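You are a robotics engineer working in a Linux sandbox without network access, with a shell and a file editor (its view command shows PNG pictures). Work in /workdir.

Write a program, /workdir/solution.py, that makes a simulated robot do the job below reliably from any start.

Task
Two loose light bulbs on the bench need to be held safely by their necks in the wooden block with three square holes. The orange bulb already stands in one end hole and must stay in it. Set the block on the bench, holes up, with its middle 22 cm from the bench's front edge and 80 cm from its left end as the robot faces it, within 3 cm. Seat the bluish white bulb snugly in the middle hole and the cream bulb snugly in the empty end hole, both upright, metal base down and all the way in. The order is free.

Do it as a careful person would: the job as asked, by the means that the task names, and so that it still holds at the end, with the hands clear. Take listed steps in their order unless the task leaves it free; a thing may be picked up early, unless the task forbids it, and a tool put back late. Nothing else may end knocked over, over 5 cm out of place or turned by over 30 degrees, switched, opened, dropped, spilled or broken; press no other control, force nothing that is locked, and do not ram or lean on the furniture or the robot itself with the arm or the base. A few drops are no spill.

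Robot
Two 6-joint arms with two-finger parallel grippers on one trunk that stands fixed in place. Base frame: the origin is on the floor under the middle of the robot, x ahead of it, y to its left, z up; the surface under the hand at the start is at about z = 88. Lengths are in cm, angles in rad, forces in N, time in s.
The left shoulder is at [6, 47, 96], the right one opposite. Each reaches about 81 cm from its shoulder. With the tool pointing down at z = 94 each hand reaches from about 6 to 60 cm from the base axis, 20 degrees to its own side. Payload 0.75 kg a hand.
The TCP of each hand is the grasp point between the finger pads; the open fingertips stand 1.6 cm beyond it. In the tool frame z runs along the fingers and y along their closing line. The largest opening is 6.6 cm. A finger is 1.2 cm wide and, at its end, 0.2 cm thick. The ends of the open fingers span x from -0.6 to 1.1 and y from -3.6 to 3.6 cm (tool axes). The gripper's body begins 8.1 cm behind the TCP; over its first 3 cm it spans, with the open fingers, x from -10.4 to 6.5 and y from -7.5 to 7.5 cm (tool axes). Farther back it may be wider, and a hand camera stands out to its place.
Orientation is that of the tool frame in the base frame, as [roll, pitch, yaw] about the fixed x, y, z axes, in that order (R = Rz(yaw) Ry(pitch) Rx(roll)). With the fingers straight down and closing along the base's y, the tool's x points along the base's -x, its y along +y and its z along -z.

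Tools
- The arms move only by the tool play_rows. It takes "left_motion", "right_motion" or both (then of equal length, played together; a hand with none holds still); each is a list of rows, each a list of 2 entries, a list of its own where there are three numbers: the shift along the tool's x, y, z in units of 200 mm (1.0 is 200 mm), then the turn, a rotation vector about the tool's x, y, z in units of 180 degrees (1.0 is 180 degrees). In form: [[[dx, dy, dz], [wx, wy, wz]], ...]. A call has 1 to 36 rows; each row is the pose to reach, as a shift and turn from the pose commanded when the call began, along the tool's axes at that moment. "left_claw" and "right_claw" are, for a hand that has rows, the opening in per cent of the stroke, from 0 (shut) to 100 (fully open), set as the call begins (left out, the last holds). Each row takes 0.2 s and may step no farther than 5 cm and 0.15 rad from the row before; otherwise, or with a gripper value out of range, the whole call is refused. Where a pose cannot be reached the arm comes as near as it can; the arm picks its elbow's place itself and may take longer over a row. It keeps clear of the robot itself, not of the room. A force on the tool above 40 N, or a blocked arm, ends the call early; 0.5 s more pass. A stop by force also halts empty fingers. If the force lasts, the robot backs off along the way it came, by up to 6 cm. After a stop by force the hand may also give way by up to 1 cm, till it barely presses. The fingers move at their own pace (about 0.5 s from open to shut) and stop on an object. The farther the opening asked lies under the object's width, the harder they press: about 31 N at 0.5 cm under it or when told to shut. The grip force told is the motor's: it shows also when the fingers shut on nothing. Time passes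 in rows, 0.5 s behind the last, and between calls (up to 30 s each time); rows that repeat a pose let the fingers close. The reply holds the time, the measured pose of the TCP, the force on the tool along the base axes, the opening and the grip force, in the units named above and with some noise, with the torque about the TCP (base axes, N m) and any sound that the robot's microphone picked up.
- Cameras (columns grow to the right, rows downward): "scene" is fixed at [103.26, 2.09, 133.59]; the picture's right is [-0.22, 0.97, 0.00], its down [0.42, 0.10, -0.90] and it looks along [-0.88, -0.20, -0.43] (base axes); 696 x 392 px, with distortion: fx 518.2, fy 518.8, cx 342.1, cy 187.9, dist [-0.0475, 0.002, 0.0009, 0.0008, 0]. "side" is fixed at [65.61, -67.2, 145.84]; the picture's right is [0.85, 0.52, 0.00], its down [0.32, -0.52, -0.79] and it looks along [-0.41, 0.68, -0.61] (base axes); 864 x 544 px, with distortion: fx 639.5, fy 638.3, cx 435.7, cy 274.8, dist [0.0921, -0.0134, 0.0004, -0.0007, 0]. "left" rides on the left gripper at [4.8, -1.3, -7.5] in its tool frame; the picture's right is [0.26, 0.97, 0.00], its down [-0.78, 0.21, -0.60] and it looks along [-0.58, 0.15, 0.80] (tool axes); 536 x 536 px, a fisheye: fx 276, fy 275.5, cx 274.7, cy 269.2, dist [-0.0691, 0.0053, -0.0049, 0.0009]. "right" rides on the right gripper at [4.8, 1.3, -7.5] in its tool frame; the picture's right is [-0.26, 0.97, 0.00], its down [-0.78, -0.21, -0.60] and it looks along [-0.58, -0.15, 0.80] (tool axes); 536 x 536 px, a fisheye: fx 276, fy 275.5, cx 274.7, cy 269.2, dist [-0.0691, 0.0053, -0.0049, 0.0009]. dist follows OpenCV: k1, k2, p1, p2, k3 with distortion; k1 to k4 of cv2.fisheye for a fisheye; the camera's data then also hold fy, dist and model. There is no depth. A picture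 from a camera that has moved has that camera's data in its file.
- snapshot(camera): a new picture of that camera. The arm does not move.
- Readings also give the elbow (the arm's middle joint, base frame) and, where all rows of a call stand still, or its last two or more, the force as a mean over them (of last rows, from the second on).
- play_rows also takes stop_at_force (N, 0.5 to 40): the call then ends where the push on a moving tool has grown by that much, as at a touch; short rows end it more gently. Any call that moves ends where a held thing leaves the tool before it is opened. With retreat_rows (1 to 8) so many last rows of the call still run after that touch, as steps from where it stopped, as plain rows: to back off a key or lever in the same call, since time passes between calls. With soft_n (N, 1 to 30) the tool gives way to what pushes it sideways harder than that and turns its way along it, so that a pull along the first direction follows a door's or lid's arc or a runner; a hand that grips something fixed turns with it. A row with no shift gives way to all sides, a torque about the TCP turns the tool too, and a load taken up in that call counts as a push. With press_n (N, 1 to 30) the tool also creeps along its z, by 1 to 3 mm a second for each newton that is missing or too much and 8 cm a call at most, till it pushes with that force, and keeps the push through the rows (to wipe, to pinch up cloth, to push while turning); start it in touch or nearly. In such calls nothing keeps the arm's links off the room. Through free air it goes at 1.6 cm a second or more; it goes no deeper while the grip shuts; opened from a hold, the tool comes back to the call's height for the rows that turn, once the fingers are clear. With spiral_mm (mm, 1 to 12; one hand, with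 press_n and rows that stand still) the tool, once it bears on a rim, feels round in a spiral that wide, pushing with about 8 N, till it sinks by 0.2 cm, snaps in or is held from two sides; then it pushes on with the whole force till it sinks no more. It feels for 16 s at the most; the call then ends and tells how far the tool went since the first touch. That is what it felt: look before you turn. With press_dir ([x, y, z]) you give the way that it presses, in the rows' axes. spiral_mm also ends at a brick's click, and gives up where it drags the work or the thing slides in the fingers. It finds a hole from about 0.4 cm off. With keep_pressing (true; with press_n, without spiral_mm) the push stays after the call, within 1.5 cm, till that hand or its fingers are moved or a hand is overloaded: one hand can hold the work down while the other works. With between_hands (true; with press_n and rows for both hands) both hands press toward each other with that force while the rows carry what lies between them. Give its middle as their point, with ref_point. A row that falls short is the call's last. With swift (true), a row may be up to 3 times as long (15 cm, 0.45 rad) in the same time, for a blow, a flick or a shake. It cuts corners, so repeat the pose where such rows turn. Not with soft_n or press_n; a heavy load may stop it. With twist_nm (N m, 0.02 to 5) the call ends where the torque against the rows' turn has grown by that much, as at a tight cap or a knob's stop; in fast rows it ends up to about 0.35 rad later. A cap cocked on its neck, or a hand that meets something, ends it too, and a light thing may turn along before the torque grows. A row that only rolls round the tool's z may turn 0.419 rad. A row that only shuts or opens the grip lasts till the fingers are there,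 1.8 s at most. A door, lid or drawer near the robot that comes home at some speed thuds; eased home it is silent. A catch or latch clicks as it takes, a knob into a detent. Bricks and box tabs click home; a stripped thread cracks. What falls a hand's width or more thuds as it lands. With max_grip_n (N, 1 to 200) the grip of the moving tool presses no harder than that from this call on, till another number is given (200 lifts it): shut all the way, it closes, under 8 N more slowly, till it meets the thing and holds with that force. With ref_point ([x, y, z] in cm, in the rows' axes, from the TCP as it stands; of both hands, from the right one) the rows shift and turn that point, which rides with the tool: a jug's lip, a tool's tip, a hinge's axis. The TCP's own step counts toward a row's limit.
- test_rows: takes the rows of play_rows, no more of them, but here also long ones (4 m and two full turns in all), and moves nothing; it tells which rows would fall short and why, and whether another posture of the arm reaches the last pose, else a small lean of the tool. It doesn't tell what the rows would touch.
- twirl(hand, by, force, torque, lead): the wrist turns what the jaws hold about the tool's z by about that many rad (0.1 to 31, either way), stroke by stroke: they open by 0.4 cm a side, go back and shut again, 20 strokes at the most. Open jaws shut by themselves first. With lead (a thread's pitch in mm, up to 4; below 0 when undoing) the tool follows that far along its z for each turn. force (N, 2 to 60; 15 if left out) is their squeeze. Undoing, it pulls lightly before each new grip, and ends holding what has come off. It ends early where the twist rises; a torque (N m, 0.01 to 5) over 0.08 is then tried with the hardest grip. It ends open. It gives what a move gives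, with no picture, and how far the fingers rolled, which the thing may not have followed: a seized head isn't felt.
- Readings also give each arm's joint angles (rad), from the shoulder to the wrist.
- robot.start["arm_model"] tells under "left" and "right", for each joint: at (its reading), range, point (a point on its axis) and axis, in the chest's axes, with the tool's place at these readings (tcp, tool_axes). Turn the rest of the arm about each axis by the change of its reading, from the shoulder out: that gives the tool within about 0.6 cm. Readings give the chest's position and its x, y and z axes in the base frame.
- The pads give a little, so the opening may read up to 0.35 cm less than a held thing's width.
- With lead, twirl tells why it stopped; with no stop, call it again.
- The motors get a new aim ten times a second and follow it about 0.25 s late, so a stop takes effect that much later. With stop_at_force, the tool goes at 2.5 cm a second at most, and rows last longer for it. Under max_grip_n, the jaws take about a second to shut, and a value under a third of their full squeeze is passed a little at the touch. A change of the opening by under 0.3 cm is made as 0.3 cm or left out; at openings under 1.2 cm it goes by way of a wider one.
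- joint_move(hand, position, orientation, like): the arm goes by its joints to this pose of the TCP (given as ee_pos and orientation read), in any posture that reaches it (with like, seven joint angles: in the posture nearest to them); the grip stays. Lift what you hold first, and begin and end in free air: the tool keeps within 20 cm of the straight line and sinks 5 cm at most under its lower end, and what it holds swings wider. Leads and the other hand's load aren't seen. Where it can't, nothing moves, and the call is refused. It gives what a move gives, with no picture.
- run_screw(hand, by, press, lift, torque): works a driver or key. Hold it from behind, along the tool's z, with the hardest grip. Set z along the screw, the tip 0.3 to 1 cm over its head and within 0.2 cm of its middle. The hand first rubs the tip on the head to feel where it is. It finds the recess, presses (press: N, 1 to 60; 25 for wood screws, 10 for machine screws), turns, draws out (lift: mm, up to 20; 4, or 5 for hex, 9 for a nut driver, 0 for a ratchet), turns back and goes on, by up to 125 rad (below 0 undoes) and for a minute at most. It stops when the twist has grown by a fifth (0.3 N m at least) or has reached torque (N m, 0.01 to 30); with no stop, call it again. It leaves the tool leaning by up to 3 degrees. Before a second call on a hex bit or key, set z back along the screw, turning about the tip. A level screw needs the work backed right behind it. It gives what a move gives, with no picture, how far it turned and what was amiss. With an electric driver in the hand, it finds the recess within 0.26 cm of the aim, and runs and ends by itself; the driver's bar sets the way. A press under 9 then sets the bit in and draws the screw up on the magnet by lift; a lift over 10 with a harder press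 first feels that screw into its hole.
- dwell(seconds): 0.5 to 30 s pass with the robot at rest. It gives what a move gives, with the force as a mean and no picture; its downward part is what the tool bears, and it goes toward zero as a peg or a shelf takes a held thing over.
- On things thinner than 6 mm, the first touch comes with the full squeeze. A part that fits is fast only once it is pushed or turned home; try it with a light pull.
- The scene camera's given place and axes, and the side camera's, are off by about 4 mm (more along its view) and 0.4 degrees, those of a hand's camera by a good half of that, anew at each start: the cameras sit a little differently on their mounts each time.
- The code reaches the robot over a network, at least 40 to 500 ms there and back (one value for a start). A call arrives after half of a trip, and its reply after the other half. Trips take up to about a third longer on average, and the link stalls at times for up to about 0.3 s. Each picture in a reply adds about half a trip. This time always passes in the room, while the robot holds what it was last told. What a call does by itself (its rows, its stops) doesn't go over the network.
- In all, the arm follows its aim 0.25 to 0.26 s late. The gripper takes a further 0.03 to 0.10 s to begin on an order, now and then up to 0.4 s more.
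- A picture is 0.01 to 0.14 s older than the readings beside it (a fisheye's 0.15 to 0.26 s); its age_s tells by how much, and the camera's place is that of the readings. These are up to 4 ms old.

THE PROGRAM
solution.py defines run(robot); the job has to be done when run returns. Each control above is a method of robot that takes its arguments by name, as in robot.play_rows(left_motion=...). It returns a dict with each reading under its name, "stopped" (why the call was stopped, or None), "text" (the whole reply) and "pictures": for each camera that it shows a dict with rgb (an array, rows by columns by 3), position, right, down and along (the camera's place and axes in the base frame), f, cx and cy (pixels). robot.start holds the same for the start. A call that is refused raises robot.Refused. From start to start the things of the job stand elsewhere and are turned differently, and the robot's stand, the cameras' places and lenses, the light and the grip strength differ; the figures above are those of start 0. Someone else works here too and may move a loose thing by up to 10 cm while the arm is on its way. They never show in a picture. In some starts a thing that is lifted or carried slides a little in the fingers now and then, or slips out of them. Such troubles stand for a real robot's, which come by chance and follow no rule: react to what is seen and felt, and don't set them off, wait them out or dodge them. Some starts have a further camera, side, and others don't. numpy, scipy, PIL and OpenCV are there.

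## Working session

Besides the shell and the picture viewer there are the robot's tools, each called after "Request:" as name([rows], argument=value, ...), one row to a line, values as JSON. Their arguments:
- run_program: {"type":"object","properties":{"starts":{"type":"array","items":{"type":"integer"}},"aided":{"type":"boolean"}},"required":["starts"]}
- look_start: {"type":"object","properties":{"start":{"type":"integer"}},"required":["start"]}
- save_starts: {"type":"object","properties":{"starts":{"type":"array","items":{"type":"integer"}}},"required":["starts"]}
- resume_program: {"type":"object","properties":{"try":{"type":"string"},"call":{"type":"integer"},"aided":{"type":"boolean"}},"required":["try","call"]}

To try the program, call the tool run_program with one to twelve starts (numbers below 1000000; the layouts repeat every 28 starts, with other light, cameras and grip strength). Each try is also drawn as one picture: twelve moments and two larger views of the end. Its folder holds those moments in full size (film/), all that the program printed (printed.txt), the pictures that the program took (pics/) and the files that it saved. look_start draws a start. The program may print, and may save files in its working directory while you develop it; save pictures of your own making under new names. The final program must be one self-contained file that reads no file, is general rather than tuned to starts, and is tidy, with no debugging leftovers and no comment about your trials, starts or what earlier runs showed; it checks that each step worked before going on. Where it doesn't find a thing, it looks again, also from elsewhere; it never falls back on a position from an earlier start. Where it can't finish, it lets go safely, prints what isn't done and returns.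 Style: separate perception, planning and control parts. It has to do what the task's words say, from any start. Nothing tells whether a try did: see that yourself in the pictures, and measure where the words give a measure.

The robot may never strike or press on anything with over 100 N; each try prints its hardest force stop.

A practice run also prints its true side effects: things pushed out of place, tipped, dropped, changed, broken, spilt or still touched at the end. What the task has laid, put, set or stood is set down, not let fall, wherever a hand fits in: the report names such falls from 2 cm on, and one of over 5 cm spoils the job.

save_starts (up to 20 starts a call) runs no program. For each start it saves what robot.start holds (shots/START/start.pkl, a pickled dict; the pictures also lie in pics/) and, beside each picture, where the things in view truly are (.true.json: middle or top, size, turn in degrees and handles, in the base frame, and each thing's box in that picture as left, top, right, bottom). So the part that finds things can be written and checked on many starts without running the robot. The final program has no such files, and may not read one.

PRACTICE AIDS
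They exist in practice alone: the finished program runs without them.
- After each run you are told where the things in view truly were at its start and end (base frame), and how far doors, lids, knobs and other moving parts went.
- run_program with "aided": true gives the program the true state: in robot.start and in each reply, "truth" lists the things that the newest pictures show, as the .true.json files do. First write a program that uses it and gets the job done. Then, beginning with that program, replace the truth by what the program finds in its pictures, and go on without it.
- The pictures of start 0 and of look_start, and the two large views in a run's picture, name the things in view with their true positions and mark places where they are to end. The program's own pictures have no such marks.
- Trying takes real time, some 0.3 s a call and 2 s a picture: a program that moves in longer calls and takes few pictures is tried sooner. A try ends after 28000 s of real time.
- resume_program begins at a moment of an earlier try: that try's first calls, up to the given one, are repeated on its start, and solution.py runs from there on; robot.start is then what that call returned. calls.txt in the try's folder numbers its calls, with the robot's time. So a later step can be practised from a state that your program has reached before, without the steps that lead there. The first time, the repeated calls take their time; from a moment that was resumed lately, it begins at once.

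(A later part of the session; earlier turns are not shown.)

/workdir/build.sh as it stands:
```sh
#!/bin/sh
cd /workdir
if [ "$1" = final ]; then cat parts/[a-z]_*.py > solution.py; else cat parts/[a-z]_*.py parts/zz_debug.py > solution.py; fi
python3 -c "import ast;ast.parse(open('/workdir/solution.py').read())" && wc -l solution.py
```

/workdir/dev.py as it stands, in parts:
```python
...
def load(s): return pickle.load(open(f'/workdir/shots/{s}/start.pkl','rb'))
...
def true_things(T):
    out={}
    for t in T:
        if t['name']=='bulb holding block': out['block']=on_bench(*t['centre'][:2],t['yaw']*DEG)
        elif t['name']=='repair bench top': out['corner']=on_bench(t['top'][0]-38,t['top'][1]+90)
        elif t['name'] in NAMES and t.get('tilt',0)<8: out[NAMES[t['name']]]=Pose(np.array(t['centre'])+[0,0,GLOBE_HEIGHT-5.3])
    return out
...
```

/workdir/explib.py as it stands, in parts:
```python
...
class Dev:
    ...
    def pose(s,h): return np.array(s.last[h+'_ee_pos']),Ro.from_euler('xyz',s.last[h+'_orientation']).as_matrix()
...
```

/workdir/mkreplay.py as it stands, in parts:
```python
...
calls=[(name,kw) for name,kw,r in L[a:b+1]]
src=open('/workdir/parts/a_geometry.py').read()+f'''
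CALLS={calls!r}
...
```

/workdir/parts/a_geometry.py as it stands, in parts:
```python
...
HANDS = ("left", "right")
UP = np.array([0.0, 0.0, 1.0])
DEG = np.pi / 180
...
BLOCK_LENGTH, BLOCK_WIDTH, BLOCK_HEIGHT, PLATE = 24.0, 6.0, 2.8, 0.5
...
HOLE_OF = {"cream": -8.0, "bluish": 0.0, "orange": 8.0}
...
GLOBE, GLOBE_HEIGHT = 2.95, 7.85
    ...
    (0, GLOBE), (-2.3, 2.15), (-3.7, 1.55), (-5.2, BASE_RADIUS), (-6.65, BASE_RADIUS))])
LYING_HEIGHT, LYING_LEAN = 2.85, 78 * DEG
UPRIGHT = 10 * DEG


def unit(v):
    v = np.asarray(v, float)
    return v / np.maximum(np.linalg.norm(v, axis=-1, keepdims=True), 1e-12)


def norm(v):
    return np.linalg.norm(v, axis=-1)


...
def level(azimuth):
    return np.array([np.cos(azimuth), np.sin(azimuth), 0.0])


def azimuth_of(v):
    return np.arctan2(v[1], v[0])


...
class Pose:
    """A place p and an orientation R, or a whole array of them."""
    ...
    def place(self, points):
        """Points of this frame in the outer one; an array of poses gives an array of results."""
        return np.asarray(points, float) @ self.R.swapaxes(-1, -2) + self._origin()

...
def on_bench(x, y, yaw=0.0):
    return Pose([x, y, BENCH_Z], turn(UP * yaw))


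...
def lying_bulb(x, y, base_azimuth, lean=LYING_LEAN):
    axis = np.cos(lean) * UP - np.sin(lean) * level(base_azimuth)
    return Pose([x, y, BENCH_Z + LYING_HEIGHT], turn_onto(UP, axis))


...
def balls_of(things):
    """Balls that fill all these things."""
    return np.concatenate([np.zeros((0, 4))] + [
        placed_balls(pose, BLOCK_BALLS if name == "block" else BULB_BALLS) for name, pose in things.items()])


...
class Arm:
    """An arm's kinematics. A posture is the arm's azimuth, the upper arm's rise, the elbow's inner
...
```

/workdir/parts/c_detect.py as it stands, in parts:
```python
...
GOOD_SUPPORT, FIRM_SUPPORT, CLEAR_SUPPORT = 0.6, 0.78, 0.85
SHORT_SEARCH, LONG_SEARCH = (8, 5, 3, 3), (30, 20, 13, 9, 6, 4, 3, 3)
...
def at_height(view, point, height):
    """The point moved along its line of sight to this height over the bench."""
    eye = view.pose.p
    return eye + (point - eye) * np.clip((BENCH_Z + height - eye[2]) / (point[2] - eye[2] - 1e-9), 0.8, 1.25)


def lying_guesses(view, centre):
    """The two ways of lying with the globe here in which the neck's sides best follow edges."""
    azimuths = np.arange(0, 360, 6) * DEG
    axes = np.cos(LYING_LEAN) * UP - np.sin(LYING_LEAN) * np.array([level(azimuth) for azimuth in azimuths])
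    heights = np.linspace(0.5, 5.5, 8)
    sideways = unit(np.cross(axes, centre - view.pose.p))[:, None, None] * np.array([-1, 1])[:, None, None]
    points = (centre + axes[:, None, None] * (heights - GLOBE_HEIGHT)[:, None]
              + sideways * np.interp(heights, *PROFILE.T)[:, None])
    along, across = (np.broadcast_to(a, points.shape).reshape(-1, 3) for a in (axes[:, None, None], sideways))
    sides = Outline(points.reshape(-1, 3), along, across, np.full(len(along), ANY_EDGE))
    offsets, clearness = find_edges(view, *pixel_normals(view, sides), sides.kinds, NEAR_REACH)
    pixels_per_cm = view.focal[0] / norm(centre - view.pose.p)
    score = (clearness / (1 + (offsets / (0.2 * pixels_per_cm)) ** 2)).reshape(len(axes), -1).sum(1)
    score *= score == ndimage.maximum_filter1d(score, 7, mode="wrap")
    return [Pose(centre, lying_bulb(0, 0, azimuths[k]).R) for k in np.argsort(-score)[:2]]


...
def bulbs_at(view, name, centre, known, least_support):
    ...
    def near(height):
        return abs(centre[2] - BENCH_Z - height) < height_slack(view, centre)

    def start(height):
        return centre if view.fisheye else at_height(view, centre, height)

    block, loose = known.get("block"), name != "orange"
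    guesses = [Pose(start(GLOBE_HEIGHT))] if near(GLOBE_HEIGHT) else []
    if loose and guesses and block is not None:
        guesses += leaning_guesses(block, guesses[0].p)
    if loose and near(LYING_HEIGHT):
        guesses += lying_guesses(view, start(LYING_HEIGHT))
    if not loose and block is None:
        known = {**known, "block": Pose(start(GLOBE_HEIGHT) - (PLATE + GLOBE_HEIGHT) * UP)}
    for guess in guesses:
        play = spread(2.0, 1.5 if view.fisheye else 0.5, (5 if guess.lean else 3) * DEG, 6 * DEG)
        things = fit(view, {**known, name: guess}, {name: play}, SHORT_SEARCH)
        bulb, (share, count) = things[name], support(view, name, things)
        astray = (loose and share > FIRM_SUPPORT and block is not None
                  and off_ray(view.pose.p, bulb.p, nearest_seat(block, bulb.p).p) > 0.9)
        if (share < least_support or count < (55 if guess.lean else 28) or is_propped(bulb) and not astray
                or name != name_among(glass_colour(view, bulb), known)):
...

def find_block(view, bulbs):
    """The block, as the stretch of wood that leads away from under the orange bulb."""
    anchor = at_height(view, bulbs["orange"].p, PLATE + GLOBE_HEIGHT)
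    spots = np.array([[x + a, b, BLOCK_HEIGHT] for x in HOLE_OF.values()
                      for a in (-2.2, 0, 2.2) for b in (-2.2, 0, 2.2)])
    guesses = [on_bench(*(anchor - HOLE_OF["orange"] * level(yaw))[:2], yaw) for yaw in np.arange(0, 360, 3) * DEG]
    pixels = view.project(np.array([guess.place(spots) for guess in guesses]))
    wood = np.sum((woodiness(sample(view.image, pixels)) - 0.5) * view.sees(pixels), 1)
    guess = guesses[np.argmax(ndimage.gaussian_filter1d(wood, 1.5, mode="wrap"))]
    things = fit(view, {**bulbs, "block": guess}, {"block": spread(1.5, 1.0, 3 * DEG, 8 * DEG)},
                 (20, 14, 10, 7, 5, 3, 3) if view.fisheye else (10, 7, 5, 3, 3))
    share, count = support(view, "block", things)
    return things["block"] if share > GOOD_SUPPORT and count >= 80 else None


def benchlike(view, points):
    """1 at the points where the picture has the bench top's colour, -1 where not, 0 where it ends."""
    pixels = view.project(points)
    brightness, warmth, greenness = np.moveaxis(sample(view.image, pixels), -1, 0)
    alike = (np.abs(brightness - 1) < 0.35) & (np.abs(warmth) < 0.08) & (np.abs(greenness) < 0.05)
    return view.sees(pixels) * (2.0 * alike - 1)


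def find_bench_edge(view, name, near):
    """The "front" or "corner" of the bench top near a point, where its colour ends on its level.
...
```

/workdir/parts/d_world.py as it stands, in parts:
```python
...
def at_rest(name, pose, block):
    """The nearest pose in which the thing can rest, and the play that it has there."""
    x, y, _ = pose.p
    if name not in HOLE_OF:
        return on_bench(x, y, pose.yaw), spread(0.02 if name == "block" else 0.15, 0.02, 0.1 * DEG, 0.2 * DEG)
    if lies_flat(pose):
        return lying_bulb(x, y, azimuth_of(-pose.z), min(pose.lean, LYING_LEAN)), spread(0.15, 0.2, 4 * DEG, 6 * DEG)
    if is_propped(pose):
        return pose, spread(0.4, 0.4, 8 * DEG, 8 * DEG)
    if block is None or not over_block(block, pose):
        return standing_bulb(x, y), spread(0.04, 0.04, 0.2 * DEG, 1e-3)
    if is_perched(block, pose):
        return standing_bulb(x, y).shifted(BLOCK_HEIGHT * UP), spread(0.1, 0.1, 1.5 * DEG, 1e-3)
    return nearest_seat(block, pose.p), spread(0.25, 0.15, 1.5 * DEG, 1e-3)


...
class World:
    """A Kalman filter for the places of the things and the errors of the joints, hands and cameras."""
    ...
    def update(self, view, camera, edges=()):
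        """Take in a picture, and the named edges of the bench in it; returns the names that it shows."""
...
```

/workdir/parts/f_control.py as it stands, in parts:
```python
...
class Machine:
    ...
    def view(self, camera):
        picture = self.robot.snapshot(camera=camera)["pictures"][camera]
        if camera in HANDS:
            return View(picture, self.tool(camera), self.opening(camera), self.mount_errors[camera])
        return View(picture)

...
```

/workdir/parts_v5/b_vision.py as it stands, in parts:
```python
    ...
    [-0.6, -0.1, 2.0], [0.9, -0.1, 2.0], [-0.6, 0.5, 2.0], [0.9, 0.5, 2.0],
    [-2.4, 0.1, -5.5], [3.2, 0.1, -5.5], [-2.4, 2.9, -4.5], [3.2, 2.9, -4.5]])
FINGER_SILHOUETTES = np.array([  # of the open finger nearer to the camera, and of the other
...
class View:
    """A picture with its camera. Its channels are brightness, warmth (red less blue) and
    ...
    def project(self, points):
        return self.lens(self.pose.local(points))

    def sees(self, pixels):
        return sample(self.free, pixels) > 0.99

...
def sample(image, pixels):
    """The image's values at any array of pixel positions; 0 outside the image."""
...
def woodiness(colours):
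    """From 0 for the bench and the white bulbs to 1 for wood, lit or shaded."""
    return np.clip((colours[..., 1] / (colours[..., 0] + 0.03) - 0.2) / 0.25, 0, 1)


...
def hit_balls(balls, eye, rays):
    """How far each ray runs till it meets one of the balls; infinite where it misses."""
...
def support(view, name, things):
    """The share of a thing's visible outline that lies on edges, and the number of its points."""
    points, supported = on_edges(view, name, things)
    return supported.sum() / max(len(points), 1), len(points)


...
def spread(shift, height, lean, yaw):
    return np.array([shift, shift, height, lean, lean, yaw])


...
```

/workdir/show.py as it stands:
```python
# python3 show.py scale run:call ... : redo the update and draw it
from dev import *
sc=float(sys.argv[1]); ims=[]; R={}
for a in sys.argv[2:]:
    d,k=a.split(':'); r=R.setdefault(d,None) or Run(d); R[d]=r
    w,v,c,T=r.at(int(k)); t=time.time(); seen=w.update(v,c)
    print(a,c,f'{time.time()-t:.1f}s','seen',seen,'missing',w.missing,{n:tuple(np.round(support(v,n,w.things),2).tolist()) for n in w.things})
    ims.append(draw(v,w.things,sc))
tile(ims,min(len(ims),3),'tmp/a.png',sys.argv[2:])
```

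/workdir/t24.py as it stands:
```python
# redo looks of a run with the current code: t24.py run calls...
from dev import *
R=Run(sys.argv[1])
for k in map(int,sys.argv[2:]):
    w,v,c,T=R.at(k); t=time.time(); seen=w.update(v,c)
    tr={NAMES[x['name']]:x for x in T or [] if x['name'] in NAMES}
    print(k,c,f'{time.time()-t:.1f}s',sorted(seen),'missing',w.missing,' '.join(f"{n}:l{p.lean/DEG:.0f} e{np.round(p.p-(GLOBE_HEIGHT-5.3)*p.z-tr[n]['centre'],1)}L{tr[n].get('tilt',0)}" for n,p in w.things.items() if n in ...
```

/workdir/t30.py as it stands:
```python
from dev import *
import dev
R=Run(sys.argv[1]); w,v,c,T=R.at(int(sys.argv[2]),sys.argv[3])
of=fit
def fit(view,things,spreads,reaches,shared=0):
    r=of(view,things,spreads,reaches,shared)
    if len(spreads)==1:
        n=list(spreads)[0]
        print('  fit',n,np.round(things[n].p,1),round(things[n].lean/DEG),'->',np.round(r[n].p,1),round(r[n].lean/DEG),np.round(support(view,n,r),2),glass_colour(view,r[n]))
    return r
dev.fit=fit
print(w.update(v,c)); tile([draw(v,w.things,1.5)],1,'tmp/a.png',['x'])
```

View /workdir/tmp/a.png

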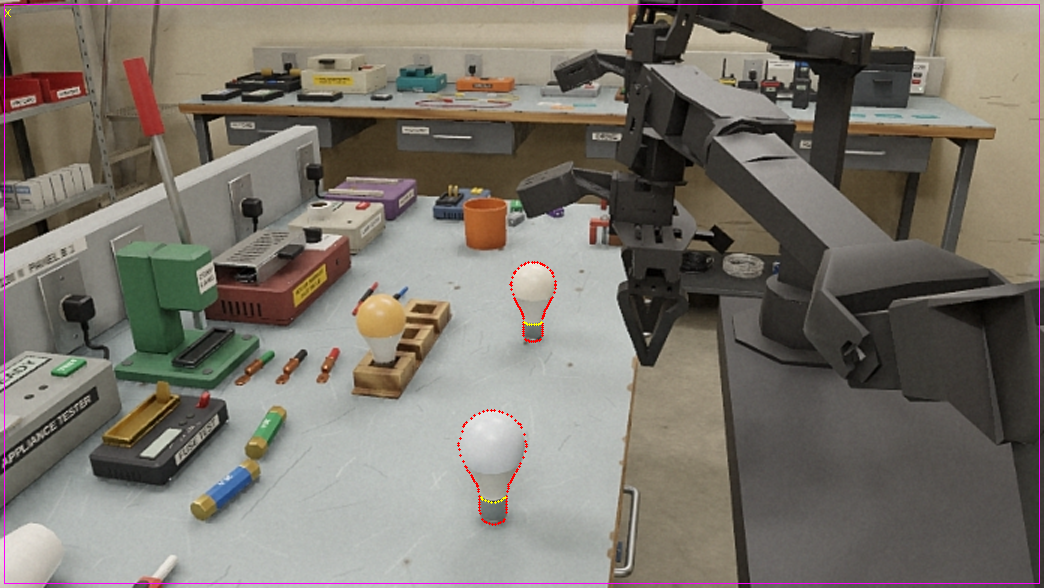

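```bash
cd /workdir && python3 - <<'EOF'
p='parts/c_detect.py'; s=open(p).read()
a=s.index('def find_block('); b=s.index('def benchlike(')
s=s[:a]+'''def find_block(view, bulbs):
    """The block, as the stretch of wood that leads away from under the orange bulb."""
    anchor, eye = at_height(view, bulbs["orange"].p, PLATE + GLOBE_HEIGHT), view.pose.p
    spots = np.array([[x + a, b, BLOCK_HEIGHT] for x in HOLE_OF.values()
                      for a in (-2.2, 0, 2.2) for b in (-2.2, 0, 2.2)])
    guesses = [on_bench(*(anchor - HOLE_OF["orange"] * level(yaw))[:2], yaw) for yaw in np.arange(0, 360, 3) * DEG]
    points = np.concatenate([guess.place(spots) for guess in guesses])
    pixels = view.project(points)
    shown = view.sees(pixels) & (hit_balls(balls_of(bulbs), eye, unit(points - eye)) > norm(points - eye))
    wood = ((woodiness(sample(view.image, pixels)) - 0.5) * shown).reshape(len(guesses), -1).sum(1)
    woodiest = np.argmax(ndimage.gaussian_filter1d(wood, 1.5, mode="wrap"))
    best_share, best = GOOD_SUPPORT, None
    for step in (0, -3, 3, -6, 6):
        things = fit(view, {**bulbs, "block": guesses[(woodiest + step) % len(guesses)]},
                     {"block": spread(1.5, 1.0, 3 * DEG, 8 * DEG)}, LONG_SEARCH[1 if view.fisheye else 3:])
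        share, count = support(view, "block", things)
        if share > best_share and count >= 80:
            best_share, best = share, things["block"]
        if best_share > FIRM_SUPPORT:
            break
    return best


'''+s[b:]
open(p,'w').write(s)
EOF
export OMP_NUM_THREADS=1; python3 t30.py 022_start63 0 scene | grep -E "block"; cat tmp/r18.txt tmp/r19.txt | grep -v " 0 bad"; pgrep -f t27.py; ls shots | wc -l
cat > t31.py <<'EOF'
# first look of each logged run with each fixed camera alone
from dev import *
done=set(); tot=Counter()
for d in sorted(glob.glob('/workdir/runs/0[12]*'),reverse=True):
    s=int(d.split('start')[1])
    if s in done or s%2!=int(sys.argv[1]) or not os.path.exists(d+'/log.pkl'): continue
    r=pickle.load(open(d+'/log.pkl','rb'))[0][2]
    if r.get('time_s',0)>0 or not r.get('truth'): continue
    done.add(s)
    arms={h:Arm(r['arm_model'][h],Pose(r['chest position'],np.transpose(r['chest axes']))) for h in HANDS}
    T=true_things(r['truth']); out=[]
    for c in ('scene','side'):
        if c not in r['pictures']: continue
        p=r['pictures'][c]; v=View({**p,'rgb':cv2.imdecode(p['rgb'],1)}); w=World(arms,[c]); seen=w.update(v,c)
        bad={n:round(float(norm(w.things[n].p-T[n].p)),1) for n in seen if n in T and norm(w.things[n].p-T[n].p)>2}
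        tot[c]+=1; tot[c,'full']+=not w.missing
        if w.missing or bad: out.append((c,'missing',sorted(w.missing),'bad',bad))
    if out: print(s,out,flush=True)
print(tot)
EOF
```

```text
  fit block [ 59.5 -21.8  88. ] 0 -> [ 60.3 -22.5  87.7] 1 [  0.93 214.  ] None
{'block', 'cream', 'bluish', 'orange'}
  WRONG 017_start14 0 scene bluish 1.6 0
017_start14 49 looks 1 bad 38s
  WRONG 018_start35 0 scene bluish 1.5 0
018_start35 40 looks 1 bad 49s
  STILL MISSING 022_start63 0 scene {'block', 'orange'}
7169
7171
40
```

```bash
cd /workdir && export OMP_NUM_THREADS=1; while pgrep -f t27.py >/dev/null; do sleep 5; done; cat tmp/r18.txt tmp/r19.txt | grep -v " 0 bad"; (python3 t31.py 0 > tmp/s0.txt 2>&1 &); python3 t31.py 1 > tmp/s1.txt 2>&1; sleep 15; cat tmp/s0.txt tmp/s1.txt
```

```text
  WRONG 017_start14 0 scene bluish 1.6 0
017_start14 49 looks 1 bad 38s
  WRONG 018_start35 0 scene bluish 1.5 0
018_start35 40 looks 1 bad 49s
  STILL MISSING 022_start63 0 scene {'block', 'orange'}
  WRONG 022_start65 204 side cream 1.9 112
  STILL MISSING 022_start65 207 right {'cream'}
  WRONG 022_start65 209 side cream 1.8 34
  WRONG 022_start65 215 right cream 1.8 34
  WRONG 022_start65 236 right cream 1.5 34
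  WRONG 022_start65 242 side cream 1.5 34
  WRONG 022_start65 244 side cream 1.5 34
  WRONG 022_start65 255 right cream 1.9 37
  WRONG 022_start65 266 right cream 1.9 38
  WRONG 022_start65 271 right cream 1.5 34
  WRONG 022_start65 274 right cream 1.5 34
  WRONG 022_start65 278 right cream 1.5 34
  WRONG 022_start65 280 side cream 1.5 34
022_start65 133 looks 12 bad 257s
Still running in the background as job /tmp/bash_jobs.1000/39174fc4fc0c (pid 7376).
```

```bash
cd /workdir && sleep 20; cat tmp/s0.txt tmp/s1.txt; export OMP_NUM_THREADS=1; python3 show.py 1 022_start65:215 022_start65:266 022_start65:278
```

```text
40 [('scene', 'missing', ['block', 'orange'], 'bad', {})]
32 [('scene', 'missing', ['bluish'], 'bad', {}), ('side', 'missing', ['block', 'bluish', 'orange'], 'bad', {})]
26 [('side', 'missing', ['cream'], 'bad', {})]
20 [('scene', 'missing', ['block', 'orange'], 'bad', {}), ('side', 'missing', ['bluish'], 'bad', {})]
6 [('scene', 'missing', ['block', 'orange'], 'bad', {})]
Counter({'scene': 34, 'side': 34, ('side', 'full'): 31, ('scene', 'full'): 30})
67 [('side', 'missing', ['cream'], 'bad', {})]
61 [('side', 'missing', ['bluish'], 'bad', {})]
53 [('scene', 'missing', ['block', 'orange'], 'bad', {})]
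51 [('scene', 'missing', ['orange'], 'bad', {})]
45 [('scene', 'missing', ['orange'], 'bad', {})]
27 [('scene', 'missing', ['block', 'orange'], 'bad', {})]
15 [('side', 'missing', ['orange'], 'bad', {})]
Counter({'scene': 34, 'side': 34, ('side', 'full'): 31, ('scene', 'full'): 30})
022_start65:215 right 0.7s seen {'block', 'bluish', 'cream'} missing set() {'block': (0.98, 166.0), 'orange': (0.57, 7.0), 'bluish': (0.78, 72.0), 'cream': (0.59, 29.0)}
022_start65:266 right 0.6s seen {'block', 'bluish', 'cream'} missing set() {'block': (0.99, 165.0), 'orange': (0.29, 7.0), 'bluish': (0.8, 71.0), 'cream': (0.71, 31.0)}
022_start65:278 right 0.6s seen {'cream'} missing {'block'} {'block': (0.27, 162.0), 'orange': (0.0, 0.0), 'bluish': (0.07, 15.0), 'cream': (0.4, 91.0)}
```

View /workdir/tmp/a.png

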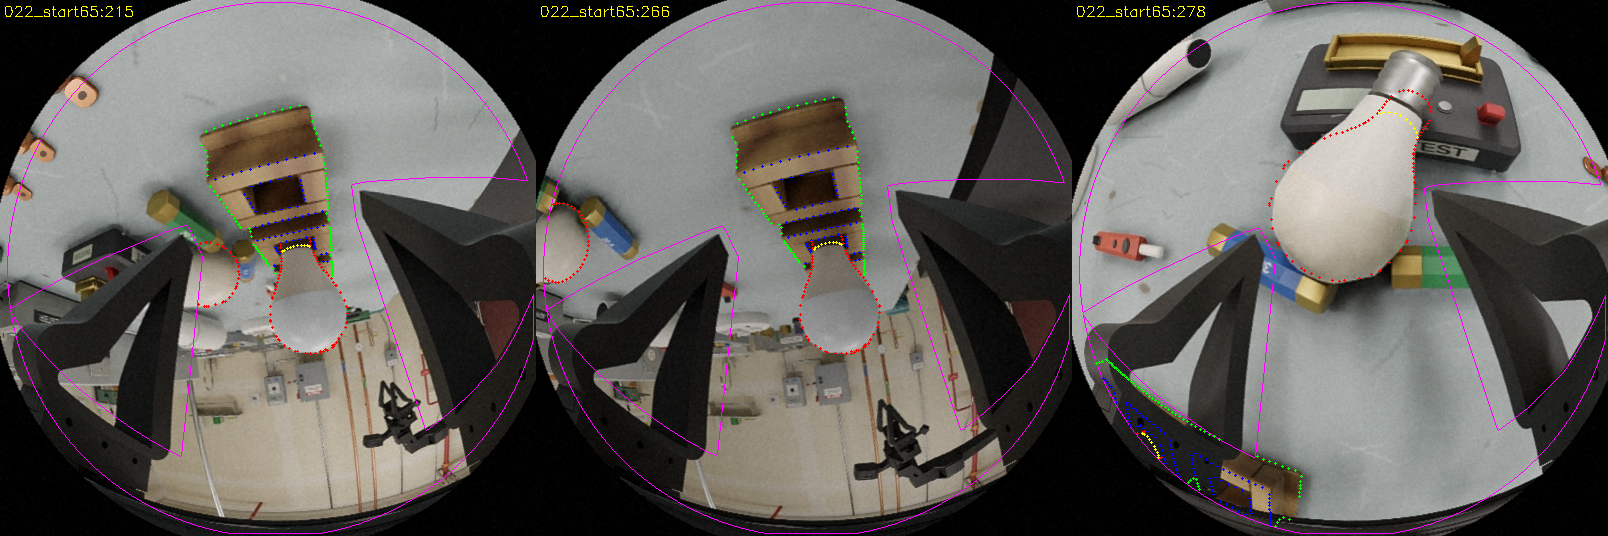

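```bash
cd /workdir && for s in 40 32 20 6 53 51 45 27; do f=$(ls -d runs/*_start$s | tail -1); echo "$f $(sed -n 2p $f/log.txt | grep -o -E ' (bl|or|cr)\[[^]]*\]y?' | tr -d '\n')"; done
python3 - <<'EOF'
def rep(a,b):
    global s
    assert s.count(a)==1,(a,s.count(a))
    s=s.replace(a,b)
p='parts/b_vision.py'; s=open(p).read()
rep('''    [-2.4, 0.1, -5.5], [3.2, 0.1, -5.5], [-2.4, 2.9, -4.5], [3.2, 2.9, -4.5]])''','''    [-2.4, 0.1, -5.5], [3.2, 0.1, -5.5], [-2.4, 2.9, -4.5], [3.2, 2.9, -4.5],
    [-2.4, -1.0, -7.6], [-2.4, 4.2, -7.6], [3.2, 4.2, -7.0]])''')
open(p,'w').write(s)
p='parts/d_world.py'; s=open(p).read()
rep('''        return lying_bulb(x, y, azimuth_of(-pose.z), min(pose.lean, LYING_LEAN)), spread(0.15, 0.2, 4 * DEG, 6 * DEG)
''','''        base_raised = pose.lean > LYING_LEAN + 8 * DEG
        lean = pose.lean if base_raised else min(pose.lean, LYING_LEAN)
        return lying_bulb(x, y, azimuth_of(-pose.z), lean), spread(0.15, 0.2, 4 * DEG, 6 * DEG)
''')
open(p,'w').write(s)
EOF
export OMP_NUM_THREADS=1; python3 show.py 1 022_start65:278 022_start65:299 022_start67:140
```

```text
runs/019_start40  bl[34.1 12.7 93.3] cr[47.2 -18.4 93.3]
runs/018_start32  bl[43.5 -7.1 89.4]y or[43.5 0.9 93.8] cr[33.9 -13.1 93.3]
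runs/016_start20  bl[46.3 15.7 93.3] cr[43.2 -18.3 93.3]
runs/013_start6  bl[52.4 16.6 93.3] cr[44.4 -27.1 93.3]
runs/021_start53  bl[46.3 16.7 93.3] cr[42.0 -23.1 93.3]
runs/020_start51  bl[49.5 -9.4 89.4]y bl[44.9 14.1 93.3] cr[35.3 -24.8 93.3]
runs/019_start45  bl[53.4 -10.0 89.4]y bl[28.4 11.3 93.3] cr[30.0 -17.7 93.3]
runs/017_start27  bl[49.5 23.7 93.3] cr[42.2 -19.3 93.3]
022_start65:278 right 4.6s seen set() missing set() {'block': (0.54, 13.0), 'orange': (0.0, 0.0), 'bluish': (0.0, 0.0), 'cream': (0.37, 91.0)}
022_start65:299 right 0.1s seen {'cream'} missing set() {'block': (0.0, 0.0), 'orange': (0.0, 0.0), 'bluish': (0.0, 0.0), 'cream': (0.94, 68.0)}
022_start67:140 left 4.6s seen {'orange', 'block', 'cream'} missing {'bluish'} {'block': (0.91, 229.0), 'bluish': (0.1, 91.0), 'orange': (0.65, 78.0), 'cream': (0.61, 56.0)}
```

View /workdir/tmp/a.png

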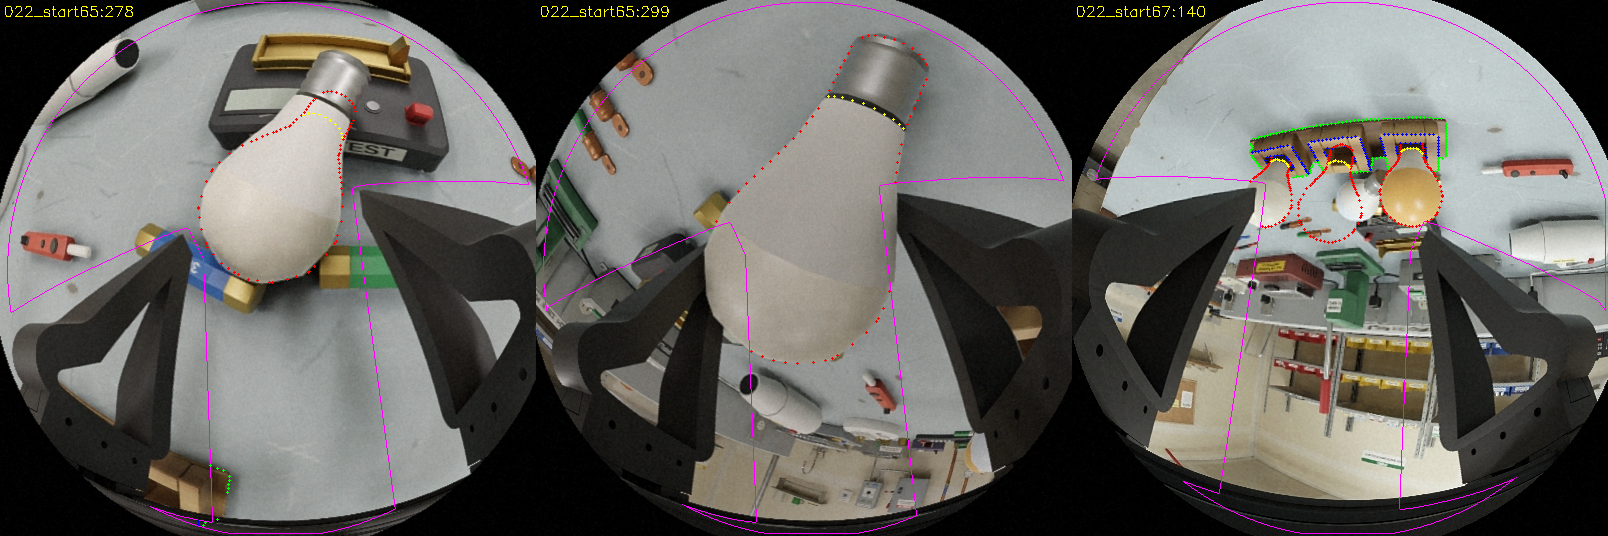

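```bash
cd /workdir && python3 - <<'EOF'
def rep(a,b):
    global s
    assert s.count(a)==1,(a,s.count(a))
    s=s.replace(a,b)
p='parts/b_vision.py'; s=open(p).read()
rep('[-2.4, -1.0, -7.6], [-2.4, 4.2, -7.6], [3.2, 4.2, -7.0]','[-2.4, 0.4, -7.6], [-2.4, 4.2, -7.6], [3.2, 4.2, -7.0]')
open(p,'w').write(s)
p='parts/c_detect.py'; s=open(p).read()
rep('''def lying_guesses(view, centre):
    """The two ways of lying with the globe here in which the neck's sides best follow edges."""''','''def lying_guesses(view, centre, lean):
    """The two ways of lying with this lean and the globe here in which the neck's sides best follow edges."""''')
rep('np.cos(LYING_LEAN) * UP - np.sin(LYING_LEAN) * np.array','np.cos(lean) * UP - np.sin(lean) * np.array')
rep('lying_bulb(0, 0, azimuths[k]).R','lying_bulb(0, 0, azimuths[k], lean).R')
rep('''    if loose and near(LYING_HEIGHT):
        guesses += lying_guesses(view, start(LYING_HEIGHT))
''','''    if loose and near(LYING_HEIGHT):
        for lean in (LYING_LEAN, RAISED_LEAN) if view.fisheye else (LYING_LEAN,):
            guesses += lying_guesses(view, start(LYING_HEIGHT), lean)
''')
open(p,'w').write(s)
p='parts/a_geometry.py'; s=open(p).read()
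rep('''LYING_HEIGHT, LYING_LEAN = 2.85, 78 * DEG
UPRIGHT = 10 * DEG
''','''LYING_HEIGHT = 2.85
UPRIGHT, LYING_LEAN, RAISED_LEAN = 10 * DEG, 78 * DEG, 104 * DEG  # the last with the base on something
''')
open(p,'w').write(s)
EOF
export OMP_NUM_THREADS=1; python3 t24.py 022_start65 207 242 274 278 280 283 285;  python3 t24.py 022_start67 140 143 157; python3 show.py 1 022_start65:278 022_start65:299 022_start67:140
```

```text
207 right 3.7s ['bluish', 'cream', 'orange'] missing set() orange:l0 e[-0.3  0.   0. ]L0 bluish:l0 e[-0.2 -0.1  0. ]L0 cream:l110 e[-0.2  0.  -0.1]L112
242 side 3.3s ['cream', 'orange'] missing set() orange:l0 e[-0.3  0.   0. ]L0 cream:l78 e[-0.   0.2 -1.5]L112
274 right 2.8s ['cream'] missing set() cream:l105 e[-0.1  0.  -0.3]L112
278 right 3.0s [] missing set() 
280 side 0.7s ['block', 'bluish', 'cream', 'orange'] missing set() bluish:l0 e[-0.3 -0.1  0. ]L0 cream:l78 e[-0.   0.1 -1.5]L112
140 left 4.8s ['block', 'orange'] missing {'bluish'} orange:l0 e[0.  0.2 0. ]L0
143 left 3.8s ['block', 'cream', 'orange'] missing {'bluish'} orange:l0 e[0.  0.2 0. ]L0 cream:l0 e[-0.1  0.2  0. ]L0
157 right 4.5s ['block'] missing {'bluish'} 
022_start65:278 right 3.6s seen set() missing set() {'block': (0.69, 35.0), 'orange': (0.0, 0.0), 'bluish': (0.0, 0.0), 'cream': (0.37, 91.0)}
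022_start65:299 right 0.1s seen {'cream'} missing set() {'block': (0.0, 0.0), 'orange': (0.0, 0.0), 'bluish': (0.0, 0.0), 'cream': (0.93, 71.0)}
022_start67:140 left 4.2s seen {'block', 'orange'} missing {'bluish'} {'block': (0.91, 229.0), 'bluish': (0.1, 91.0), 'orange': (0.65, 78.0), 'cream': (0.61, 56.0)}Traceback (most recent call last):
  File "/workdir/t24.py", line 5, in <module>
    w,v,c,T=R.at(k); t=time.time(); seen=w.update(v,c)
            ~~~~^^^
  File "/workdir/dev.py", line 39, in at
    _,camera,st,tool,m,opening,s.edges=next(e for e in s.states if e[0]==k and cam in (None,e[1]))
                                       ~~~~^^^^^^^^^^^^^^^^^^^^^^^^^^^^^^^^^^^^^^^^^^^^^^^^^^^^^^^
StopIteration
```

View /workdir/tmp/a.png

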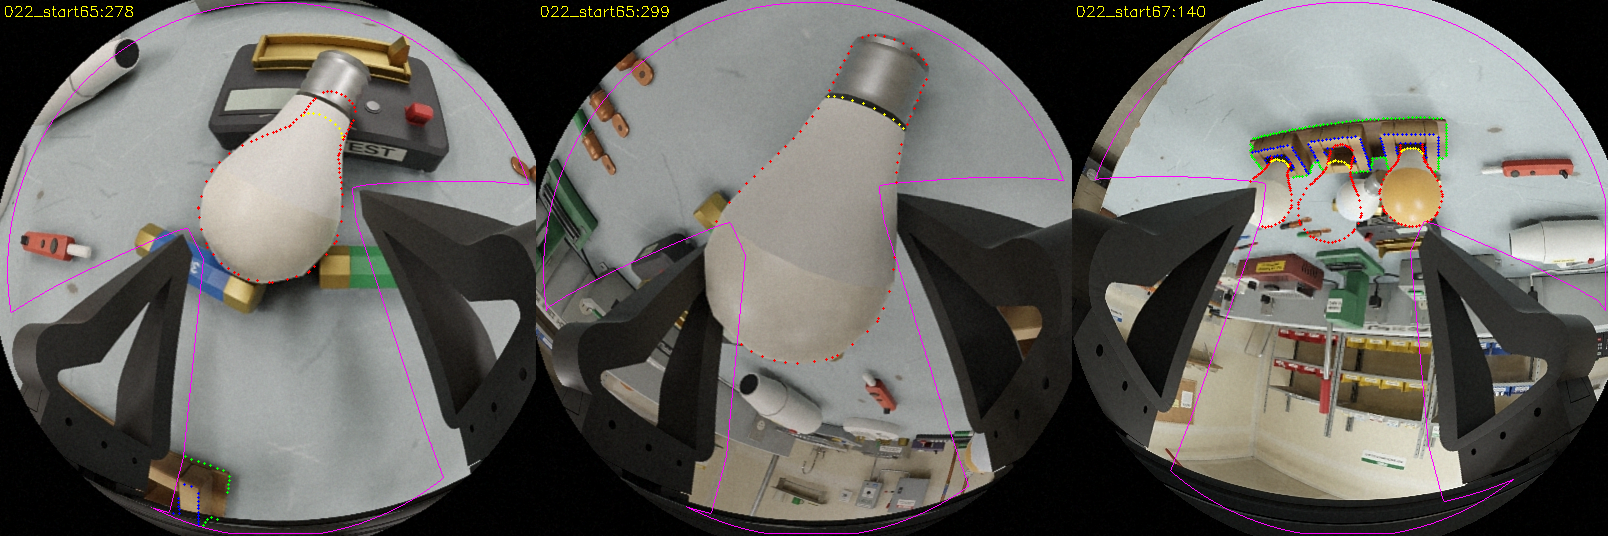

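```bash
cd /workdir && ./build.sh && awk 'length>120 {print FILENAME": "FNR": "length}' parts/[a-g]_*.py; grep -c INJECT solution.py; rm -rf parts_v5; cp -r parts parts_v5
```

```text
2251 solution.py
0
```

Request:
run_program(starts=[68,69,70,71,72,73,74,75,76,77,78,79], aided=true)

```text
start 68: the program ran to its end; ended at 262 s after 138 calls; force stops 0; side effects: none; picture: runs/023_start68/film.png
truly, at the start (base frame, cm): bulb holding block middle [47.8, 0.5, 89.4], turned 90.0 degrees; repair bench top top [63.0, 5.0, 88.0], turned -90.0 degrees; daylight bulb middle [33.0, 11.6, 93.3], turned 85.0 degrees; middle bulb block hole top [47.8, 0.5, 88.5], turned 90.0 degrees; warm white bulb middle [46.0, -19.3, 93.3], turned 150.0 degrees; right bulb block hole top [47.8, -7.5, 88.5], turned 90.0 degrees; amber bulb middle [47.8, 8.5, 93.8], turned 90.0 degrees; battery drawer middle [41.9, 5.0, 75.7], slid to 0.0 (shut 0.0, open 36.0); cable lug middle [57.7, -6.4, 88.6], turned 99.0 degrees; cartridge fuse middle [57.7, 10.0, 89.0], turned 98.0 degrees; cartridge fuse middle [56.7, 20.0, 89.0], turned 78.0 degrees; cable lug middle [62.2, -5.2, 88.6], turned 92.0 degrees; sleeved wire splice middle [62.5, -27.0, 88.3], turned 85.0 degrees; fuse tester switch middle [65.2, 9.5, 91.5], turned to -20.0 degrees (shut -20.0, open 20.0); cable lug middle [66.7, -4.0, 88.6], turned 85.0 degrees; sleeved wire splice middle [67.0, -28.0, 88.3], turned 94.0 degrees
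truly, at the end (base frame, cm): bulb holding block middle [47.1, 14.7, 89.4], turned 90.0 degrees; daylight bulb middle [47.1, 14.7, 93.8], turned 113.0 degrees; middle bulb block hole top [47.1, 14.7, 88.5], turned 90.0 degrees; warm white bulb middle [47.2, 6.7, 93.8], turned -145.0 degrees; right bulb block hole top [47.1, 6.7, 88.5], turned 90.0 degrees; amber bulb middle [47.2, 22.7, 93.8], turned 90.0 degrees; left hinge screw head middle [29.0, -65.5, 93.5], turned to 0.0 degrees (shut 0.0, open 360.0); left hinge screw middle [29.0, -65.5, 92.2], slid to 0.0 (shut 0.0, open 1.6); voltage test pen switch middle [56.2, 41.2, 89.9], turned to -20.0 degrees (shut -20.0, open 20.0); dead battery tub middle [54.7, -56.5, 91.8], turned 90.0 degrees; voltage test pen middle [56.2, 36.3, 88.8], turned -90.0 degrees; middle hinge screw head middle [29.0, -71.0, 93.5], turned to 0.0 degrees (shut 0.0, open 360.0); middle hinge screw middle [29.0, -71.0, 92.2], slid to 0.0 (shut 0.0, open 1.6); penlight cell middle [40.0, 71.0, 88.6], turned 170.0 degrees; terminal drawer middle [41.9, -51.0, 75.7], slid to 0.0 (shut 0.0, open 36.0); cartridge fuse middle [56.7, 20.0, 89.0], turned 78.0 degrees
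truly, parts that move: battery drawer slides from 0 (shut) to 360 (open) mm: 0 at the start, 0 to 0 on the way, 0 at the end; fuse tester switch turns from -20 (shut) to 20 (open) degrees: -20 at the start, -20 to -20 on the way, -20 at the end; left hinge screw head turns from 0 (shut) to 360 (open) degrees: 0 at the start, 0 to 0 on the way, 0 at the end; left hinge screw slides from 0 (shut) to 16 (open) mm: 0 at the start, 0 to 0 on the way, 0 at the end; middle hinge screw head turns from 0 (shut) to 360 (open) degrees: 0 at the start, 0 to 0 on the way, 0 at the end; middle hinge screw slides from 0 (shut) to 16 (open) mm: 0 at the start, 0 to 0 on the way, 0 at the end; terminal drawer slides from 0 (shut) to 360 (open) mm: 0 at the start, 0 to 0 on the way, 0 at the end; right hinge screw head turns from 0 (shut) to 360 (open) degrees: 0 at the start, 0 to 0 on the way, 0 at the end
Done: the bulbs are seated and the block is at its place.

start 69: the program ran to its end; ended at 244 s after 148 calls; force stops 0; side effects: none; picture: runs/023_start69/film.png
truly, at the start (base frame, cm): bulb holding block middle [56.3, -26.9, 89.4], turned 90.0 degrees; repair bench top top [63.0, -15.0, 88.0], turned -90.0 degrees; daylight bulb middle [41.5, 12.6, 93.3], turned 166.0 degrees; middle bulb block hole top [56.3, -26.9, 88.5], turned 90.0 degrees; warm white bulb middle [33.3, -29.8, 93.3], turned -92.0 degrees; right bulb block hole top [56.3, -34.9, 88.5], turned 90.0 degrees; penlight cell middle [40.0, 51.0, 88.6], turned 170.0 degrees; remote battery bay spring contact middle [41.6, 58.0, 90.8], slid to -0.0 (shut 0.0, open 0.8); guest room remote middle [44.0, 58.0, 89.2], turned -90.0 degrees; guest room remote power key middle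 [50.8, 58.0, 89.9], slid to -0.0 (shut 0.0, open 0.3); guest room smoke alarm test key middle [58.5, 45.0, 91.1], slid to -0.0 (shut 0.0, open 0.3); remote tester switch middle [47.2, 67.5, 91.9], turned to -20.0 degrees (shut -20.0, open 20.0); amber bulb middle [56.3, -18.9, 93.8], turned 90.0 degrees; smoke alarm battery bay spring contact middle [63.2, 42.5, 92.1], slid to -0.0 (shut 0.0, open 0.6); guest room smoke alarm middle [62.0, 45.0, 89.9], turned -90.0 degrees; sponge middle [36.0, 69.5, 89.6]
truly, at the end (base frame, cm): bulb holding block middle [47.1, -5.2, 89.4], turned 90.0 degrees; repair bench top top [63.0, -15.0, 88.0], turned -90.0 degrees; daylight bulb middle [47.1, -5.3, 93.8], turned -158.0 degrees; middle bulb block hole top [47.1, -5.2, 88.5], turned 90.0 degrees; warm white bulb middle [47.1, -13.2, 93.8], turned -50.0 degrees; right bulb block hole top [47.0, -13.2, 88.5], turned 90.0 degrees; penlight cell middle [40.0, 51.0, 88.6], turned 170.0 degrees; remote battery bay spring contact middle [41.6, 58.0, 90.8], slid to -0.0 (shut 0.0, open 0.8); guest room remote middle [44.0, 58.0, 89.2], turned -90.0 degrees; guest room remote power key middle [50.8, 58.0, 89.9], slid to -0.0 (shut 0.0, open 0.3); guest room smoke alarm test key middle [58.5, 45.0, 91.1], slid to -0.0 (shut 0.0, open 0.3); remote tester switch middle [47.2, 67.5, 91.9], turned to -20.0 degrees (shut -20.0, open 20.0); sponge middle [36.0, 69.5, 89.6]; smoke alarm battery bay spring contact middle [63.2, 42.5, 92.1], slid to -0.0 (shut 0.0, open 0.6); guest room smoke alarm middle [62.0, 45.0, 89.9], turned -90.0 degrees; sleeved wire splice middle [62.5, -47.0, 88.3], turned 85.0 degrees
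truly, parts that move: remote battery bay spring contact slides from 0 (shut) to 8 (open) mm: -0 at the start, -0 to -0 on the way, -0 at the end; guest room remote power key slides from 0 (shut) to 3 (open) mm: -0 at the start, -0 to -0 on the way, -0 at the end; guest room smoke alarm test key slides from 0 (shut) to 3 (open) mm: -0 at the start, -0 to -0 on the way, -0 at the end; remote tester switch turns from -20 (shut) to 20 (open) degrees: -20 at the start, -20 to -20 on the way, -20 at the end; smoke alarm battery bay spring contact slides from 0 (shut) to 6 (open) mm: -0 at the start, -0 to -0 on the way, -0 at the end; voltage test pen switch turns from -20 (shut) to 20 (open) degrees: -20 at the start, -20 to -20 on the way, -20 at the end; guest room hair dryer reset key slides from 0 (shut) to 3 (open) mm: -0 at the start, -0 to -0 on the way, -0 at the end; battery drawer slides from 0 (shut) to 360 (open) mm: 0 at the start, 0 to 0 on the way, 0 at the end
Done: the bulbs are seated and the block is at its place.

start 70: the program ran to its end; ended at 364 s after 182 calls; force stops 0; side effects: none; picture: runs/023_start70/film.png
truly, at the start (base frame, cm): bulb holding block middle [56.7, -16.7, 89.4], turned 90.0 degrees; repair bench top top [73.0, -15.0, 88.0], turned -90.0 degrees; daylight bulb middle [53.7, 8.3, 93.3], turned 18.0 degrees; middle bulb block hole top [56.7, -16.7, 88.5], turned 90.0 degrees; warm white bulb middle [49.8, -37.7, 93.3], turned 104.0 degrees; right bulb block hole top [56.7, -24.7, 88.5], turned 90.0 degrees; amber bulb middle [56.7, -8.7, 93.8], turned 90.0 degrees; battery drawer middle [51.9, -15.0, 75.7], slid to 0.0 (shut 0.0, open 36.0); cable lug middle [70.0, -22.9, 88.6], turned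 99.0 degrees; cable lug middle [74.5, -21.7, 88.6], turned 92.0 degrees; sleeved wire splice middle [72.5, -47.0, 88.3], turned 85.0 degrees; cartridge fuse middle [70.0, -6.5, 89.0], turned 98.0 degrees; cartridge fuse middle [69.0, 3.5, 89.0], turned 78.0 degrees
truly, at the end (base frame, cm): bulb holding block middle [57.1, -5.2, 89.4], turned 76.0 degrees; repair bench top top [73.0, -15.0, 88.0], turned -90.0 degrees; daylight bulb middle [57.1, -5.3, 93.8], turned 6.0 degrees; middle bulb block hole top [57.1, -5.2, 88.5], turned 76.0 degrees; warm white bulb middle [55.2, -13.0, 93.8], turned 157.0 degrees; right bulb block hole top [55.2, -13.0, 88.5], turned 76.0 degrees; penlight cell middle [50.0, 51.0, 88.6], turned 170.0 degrees; guest room remote middle [54.0, 58.0, 89.2], turned -90.0 degrees; guest room smoke alarm test key middle [68.5, 45.0, 91.1], slid to -0.0 (shut 0.0, open 0.3); hand tool drawer middle [51.9, 41.0, 75.7], slid to 0.0 (shut 0.0, open 36.0); smoke alarm battery bay spring contact middle [73.2, 42.5, 92.1], slid to -0.0 (shut 0.0, open 0.6); guest room smoke alarm middle [72.0, 45.0, 89.9], turned -90.0 degrees
truly, parts that move: battery drawer slides from 0 (shut) to 360 (open) mm: 0 at the start, 0 to 0 on the way, 0 at the end; voltage test pen switch turns from -20 (shut) to 20 (open) degrees: -20 at the start, -20 to -20 on the way, -20 at the end; guest room hair dryer reset key slides from 0 (shut) to 3 (open) mm: -0 at the start, -0 to -0 on the way, -0 at the end; fuse tester switch turns from -20 (shut) to 20 (open) degrees: -20 at the start, -20 to -20 on the way, -20 at the end; guest room smoke alarm test key slides from 0 (shut) to 3 (open) mm: -0 at the start, -0 to -0 on the way, -0 at the end; hand tool drawer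 slides from 0 (shut) to 360 (open) mm: 0 at the start, 0 to 0 on the way, 0 at the end; remote battery bay spring contact slides from 0 (shut) to 8 (open) mm: -0 at the start, -0 to -0 on the way, -0 at the end; remote tester switch turns from -20 (shut) to 20 (open) degrees: -20 at the start, -20 to -20 on the way, -20 at the end
Planning anew: not seen where expected: bluish.
Done: the bulbs are seated and the block is at its place.

start 71: the program ran to its end; ended at 253 s after 150 calls; force stops 0; side effects: none; picture: runs/023_start71/film.png
truly, at the start (base frame, cm): bulb holding block middle [43.9, -28.5, 89.4], turned 90.0 degrees; repair bench top top [68.0, -10.0, 88.0], turned -90.0 degrees; daylight bulb middle [34.7, 2.3, 93.3], turned -150.0 degrees; middle bulb block hole top [43.9, -28.5, 88.5], turned 90.0 degrees; warm white bulb middle [33.4, -36.5, 93.3], turned 17.0 degrees; right bulb block hole top [43.9, -36.5, 88.5], turned 90.0 degrees; penlight cell middle [45.0, 56.0, 88.6], turned 170.0 degrees; remote battery bay spring contact middle [46.6, 63.0, 90.8], slid to -0.0 (shut 0.0, open 0.8); guest room remote middle [49.0, 63.0, 89.2], turned -90.0 degrees; guest room remote power key middle [55.8, 63.0, 89.9], slid to -0.0 (shut 0.0, open 0.3); guest room smoke alarm test key middle [63.5, 50.0, 91.1], slid to -0.0 (shut 0.0, open 0.3); hand tool drawer middle [46.9, 46.0, 75.7], slid to 0.0 (shut 0.0, open 36.0); smoke alarm battery bay spring contact middle [68.2, 47.5, 92.1], slid to -0.0 (shut 0.0, open 0.6); sponge middle [41.0, 74.5, 89.6]; guest room smoke alarm middle [67.0, 50.0, 89.9], turned -90.0 degrees; voltage test pen switch middle [59.0, 26.2, 89.9], turned to -20.0 degrees (shut -20.0, open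 20.0)
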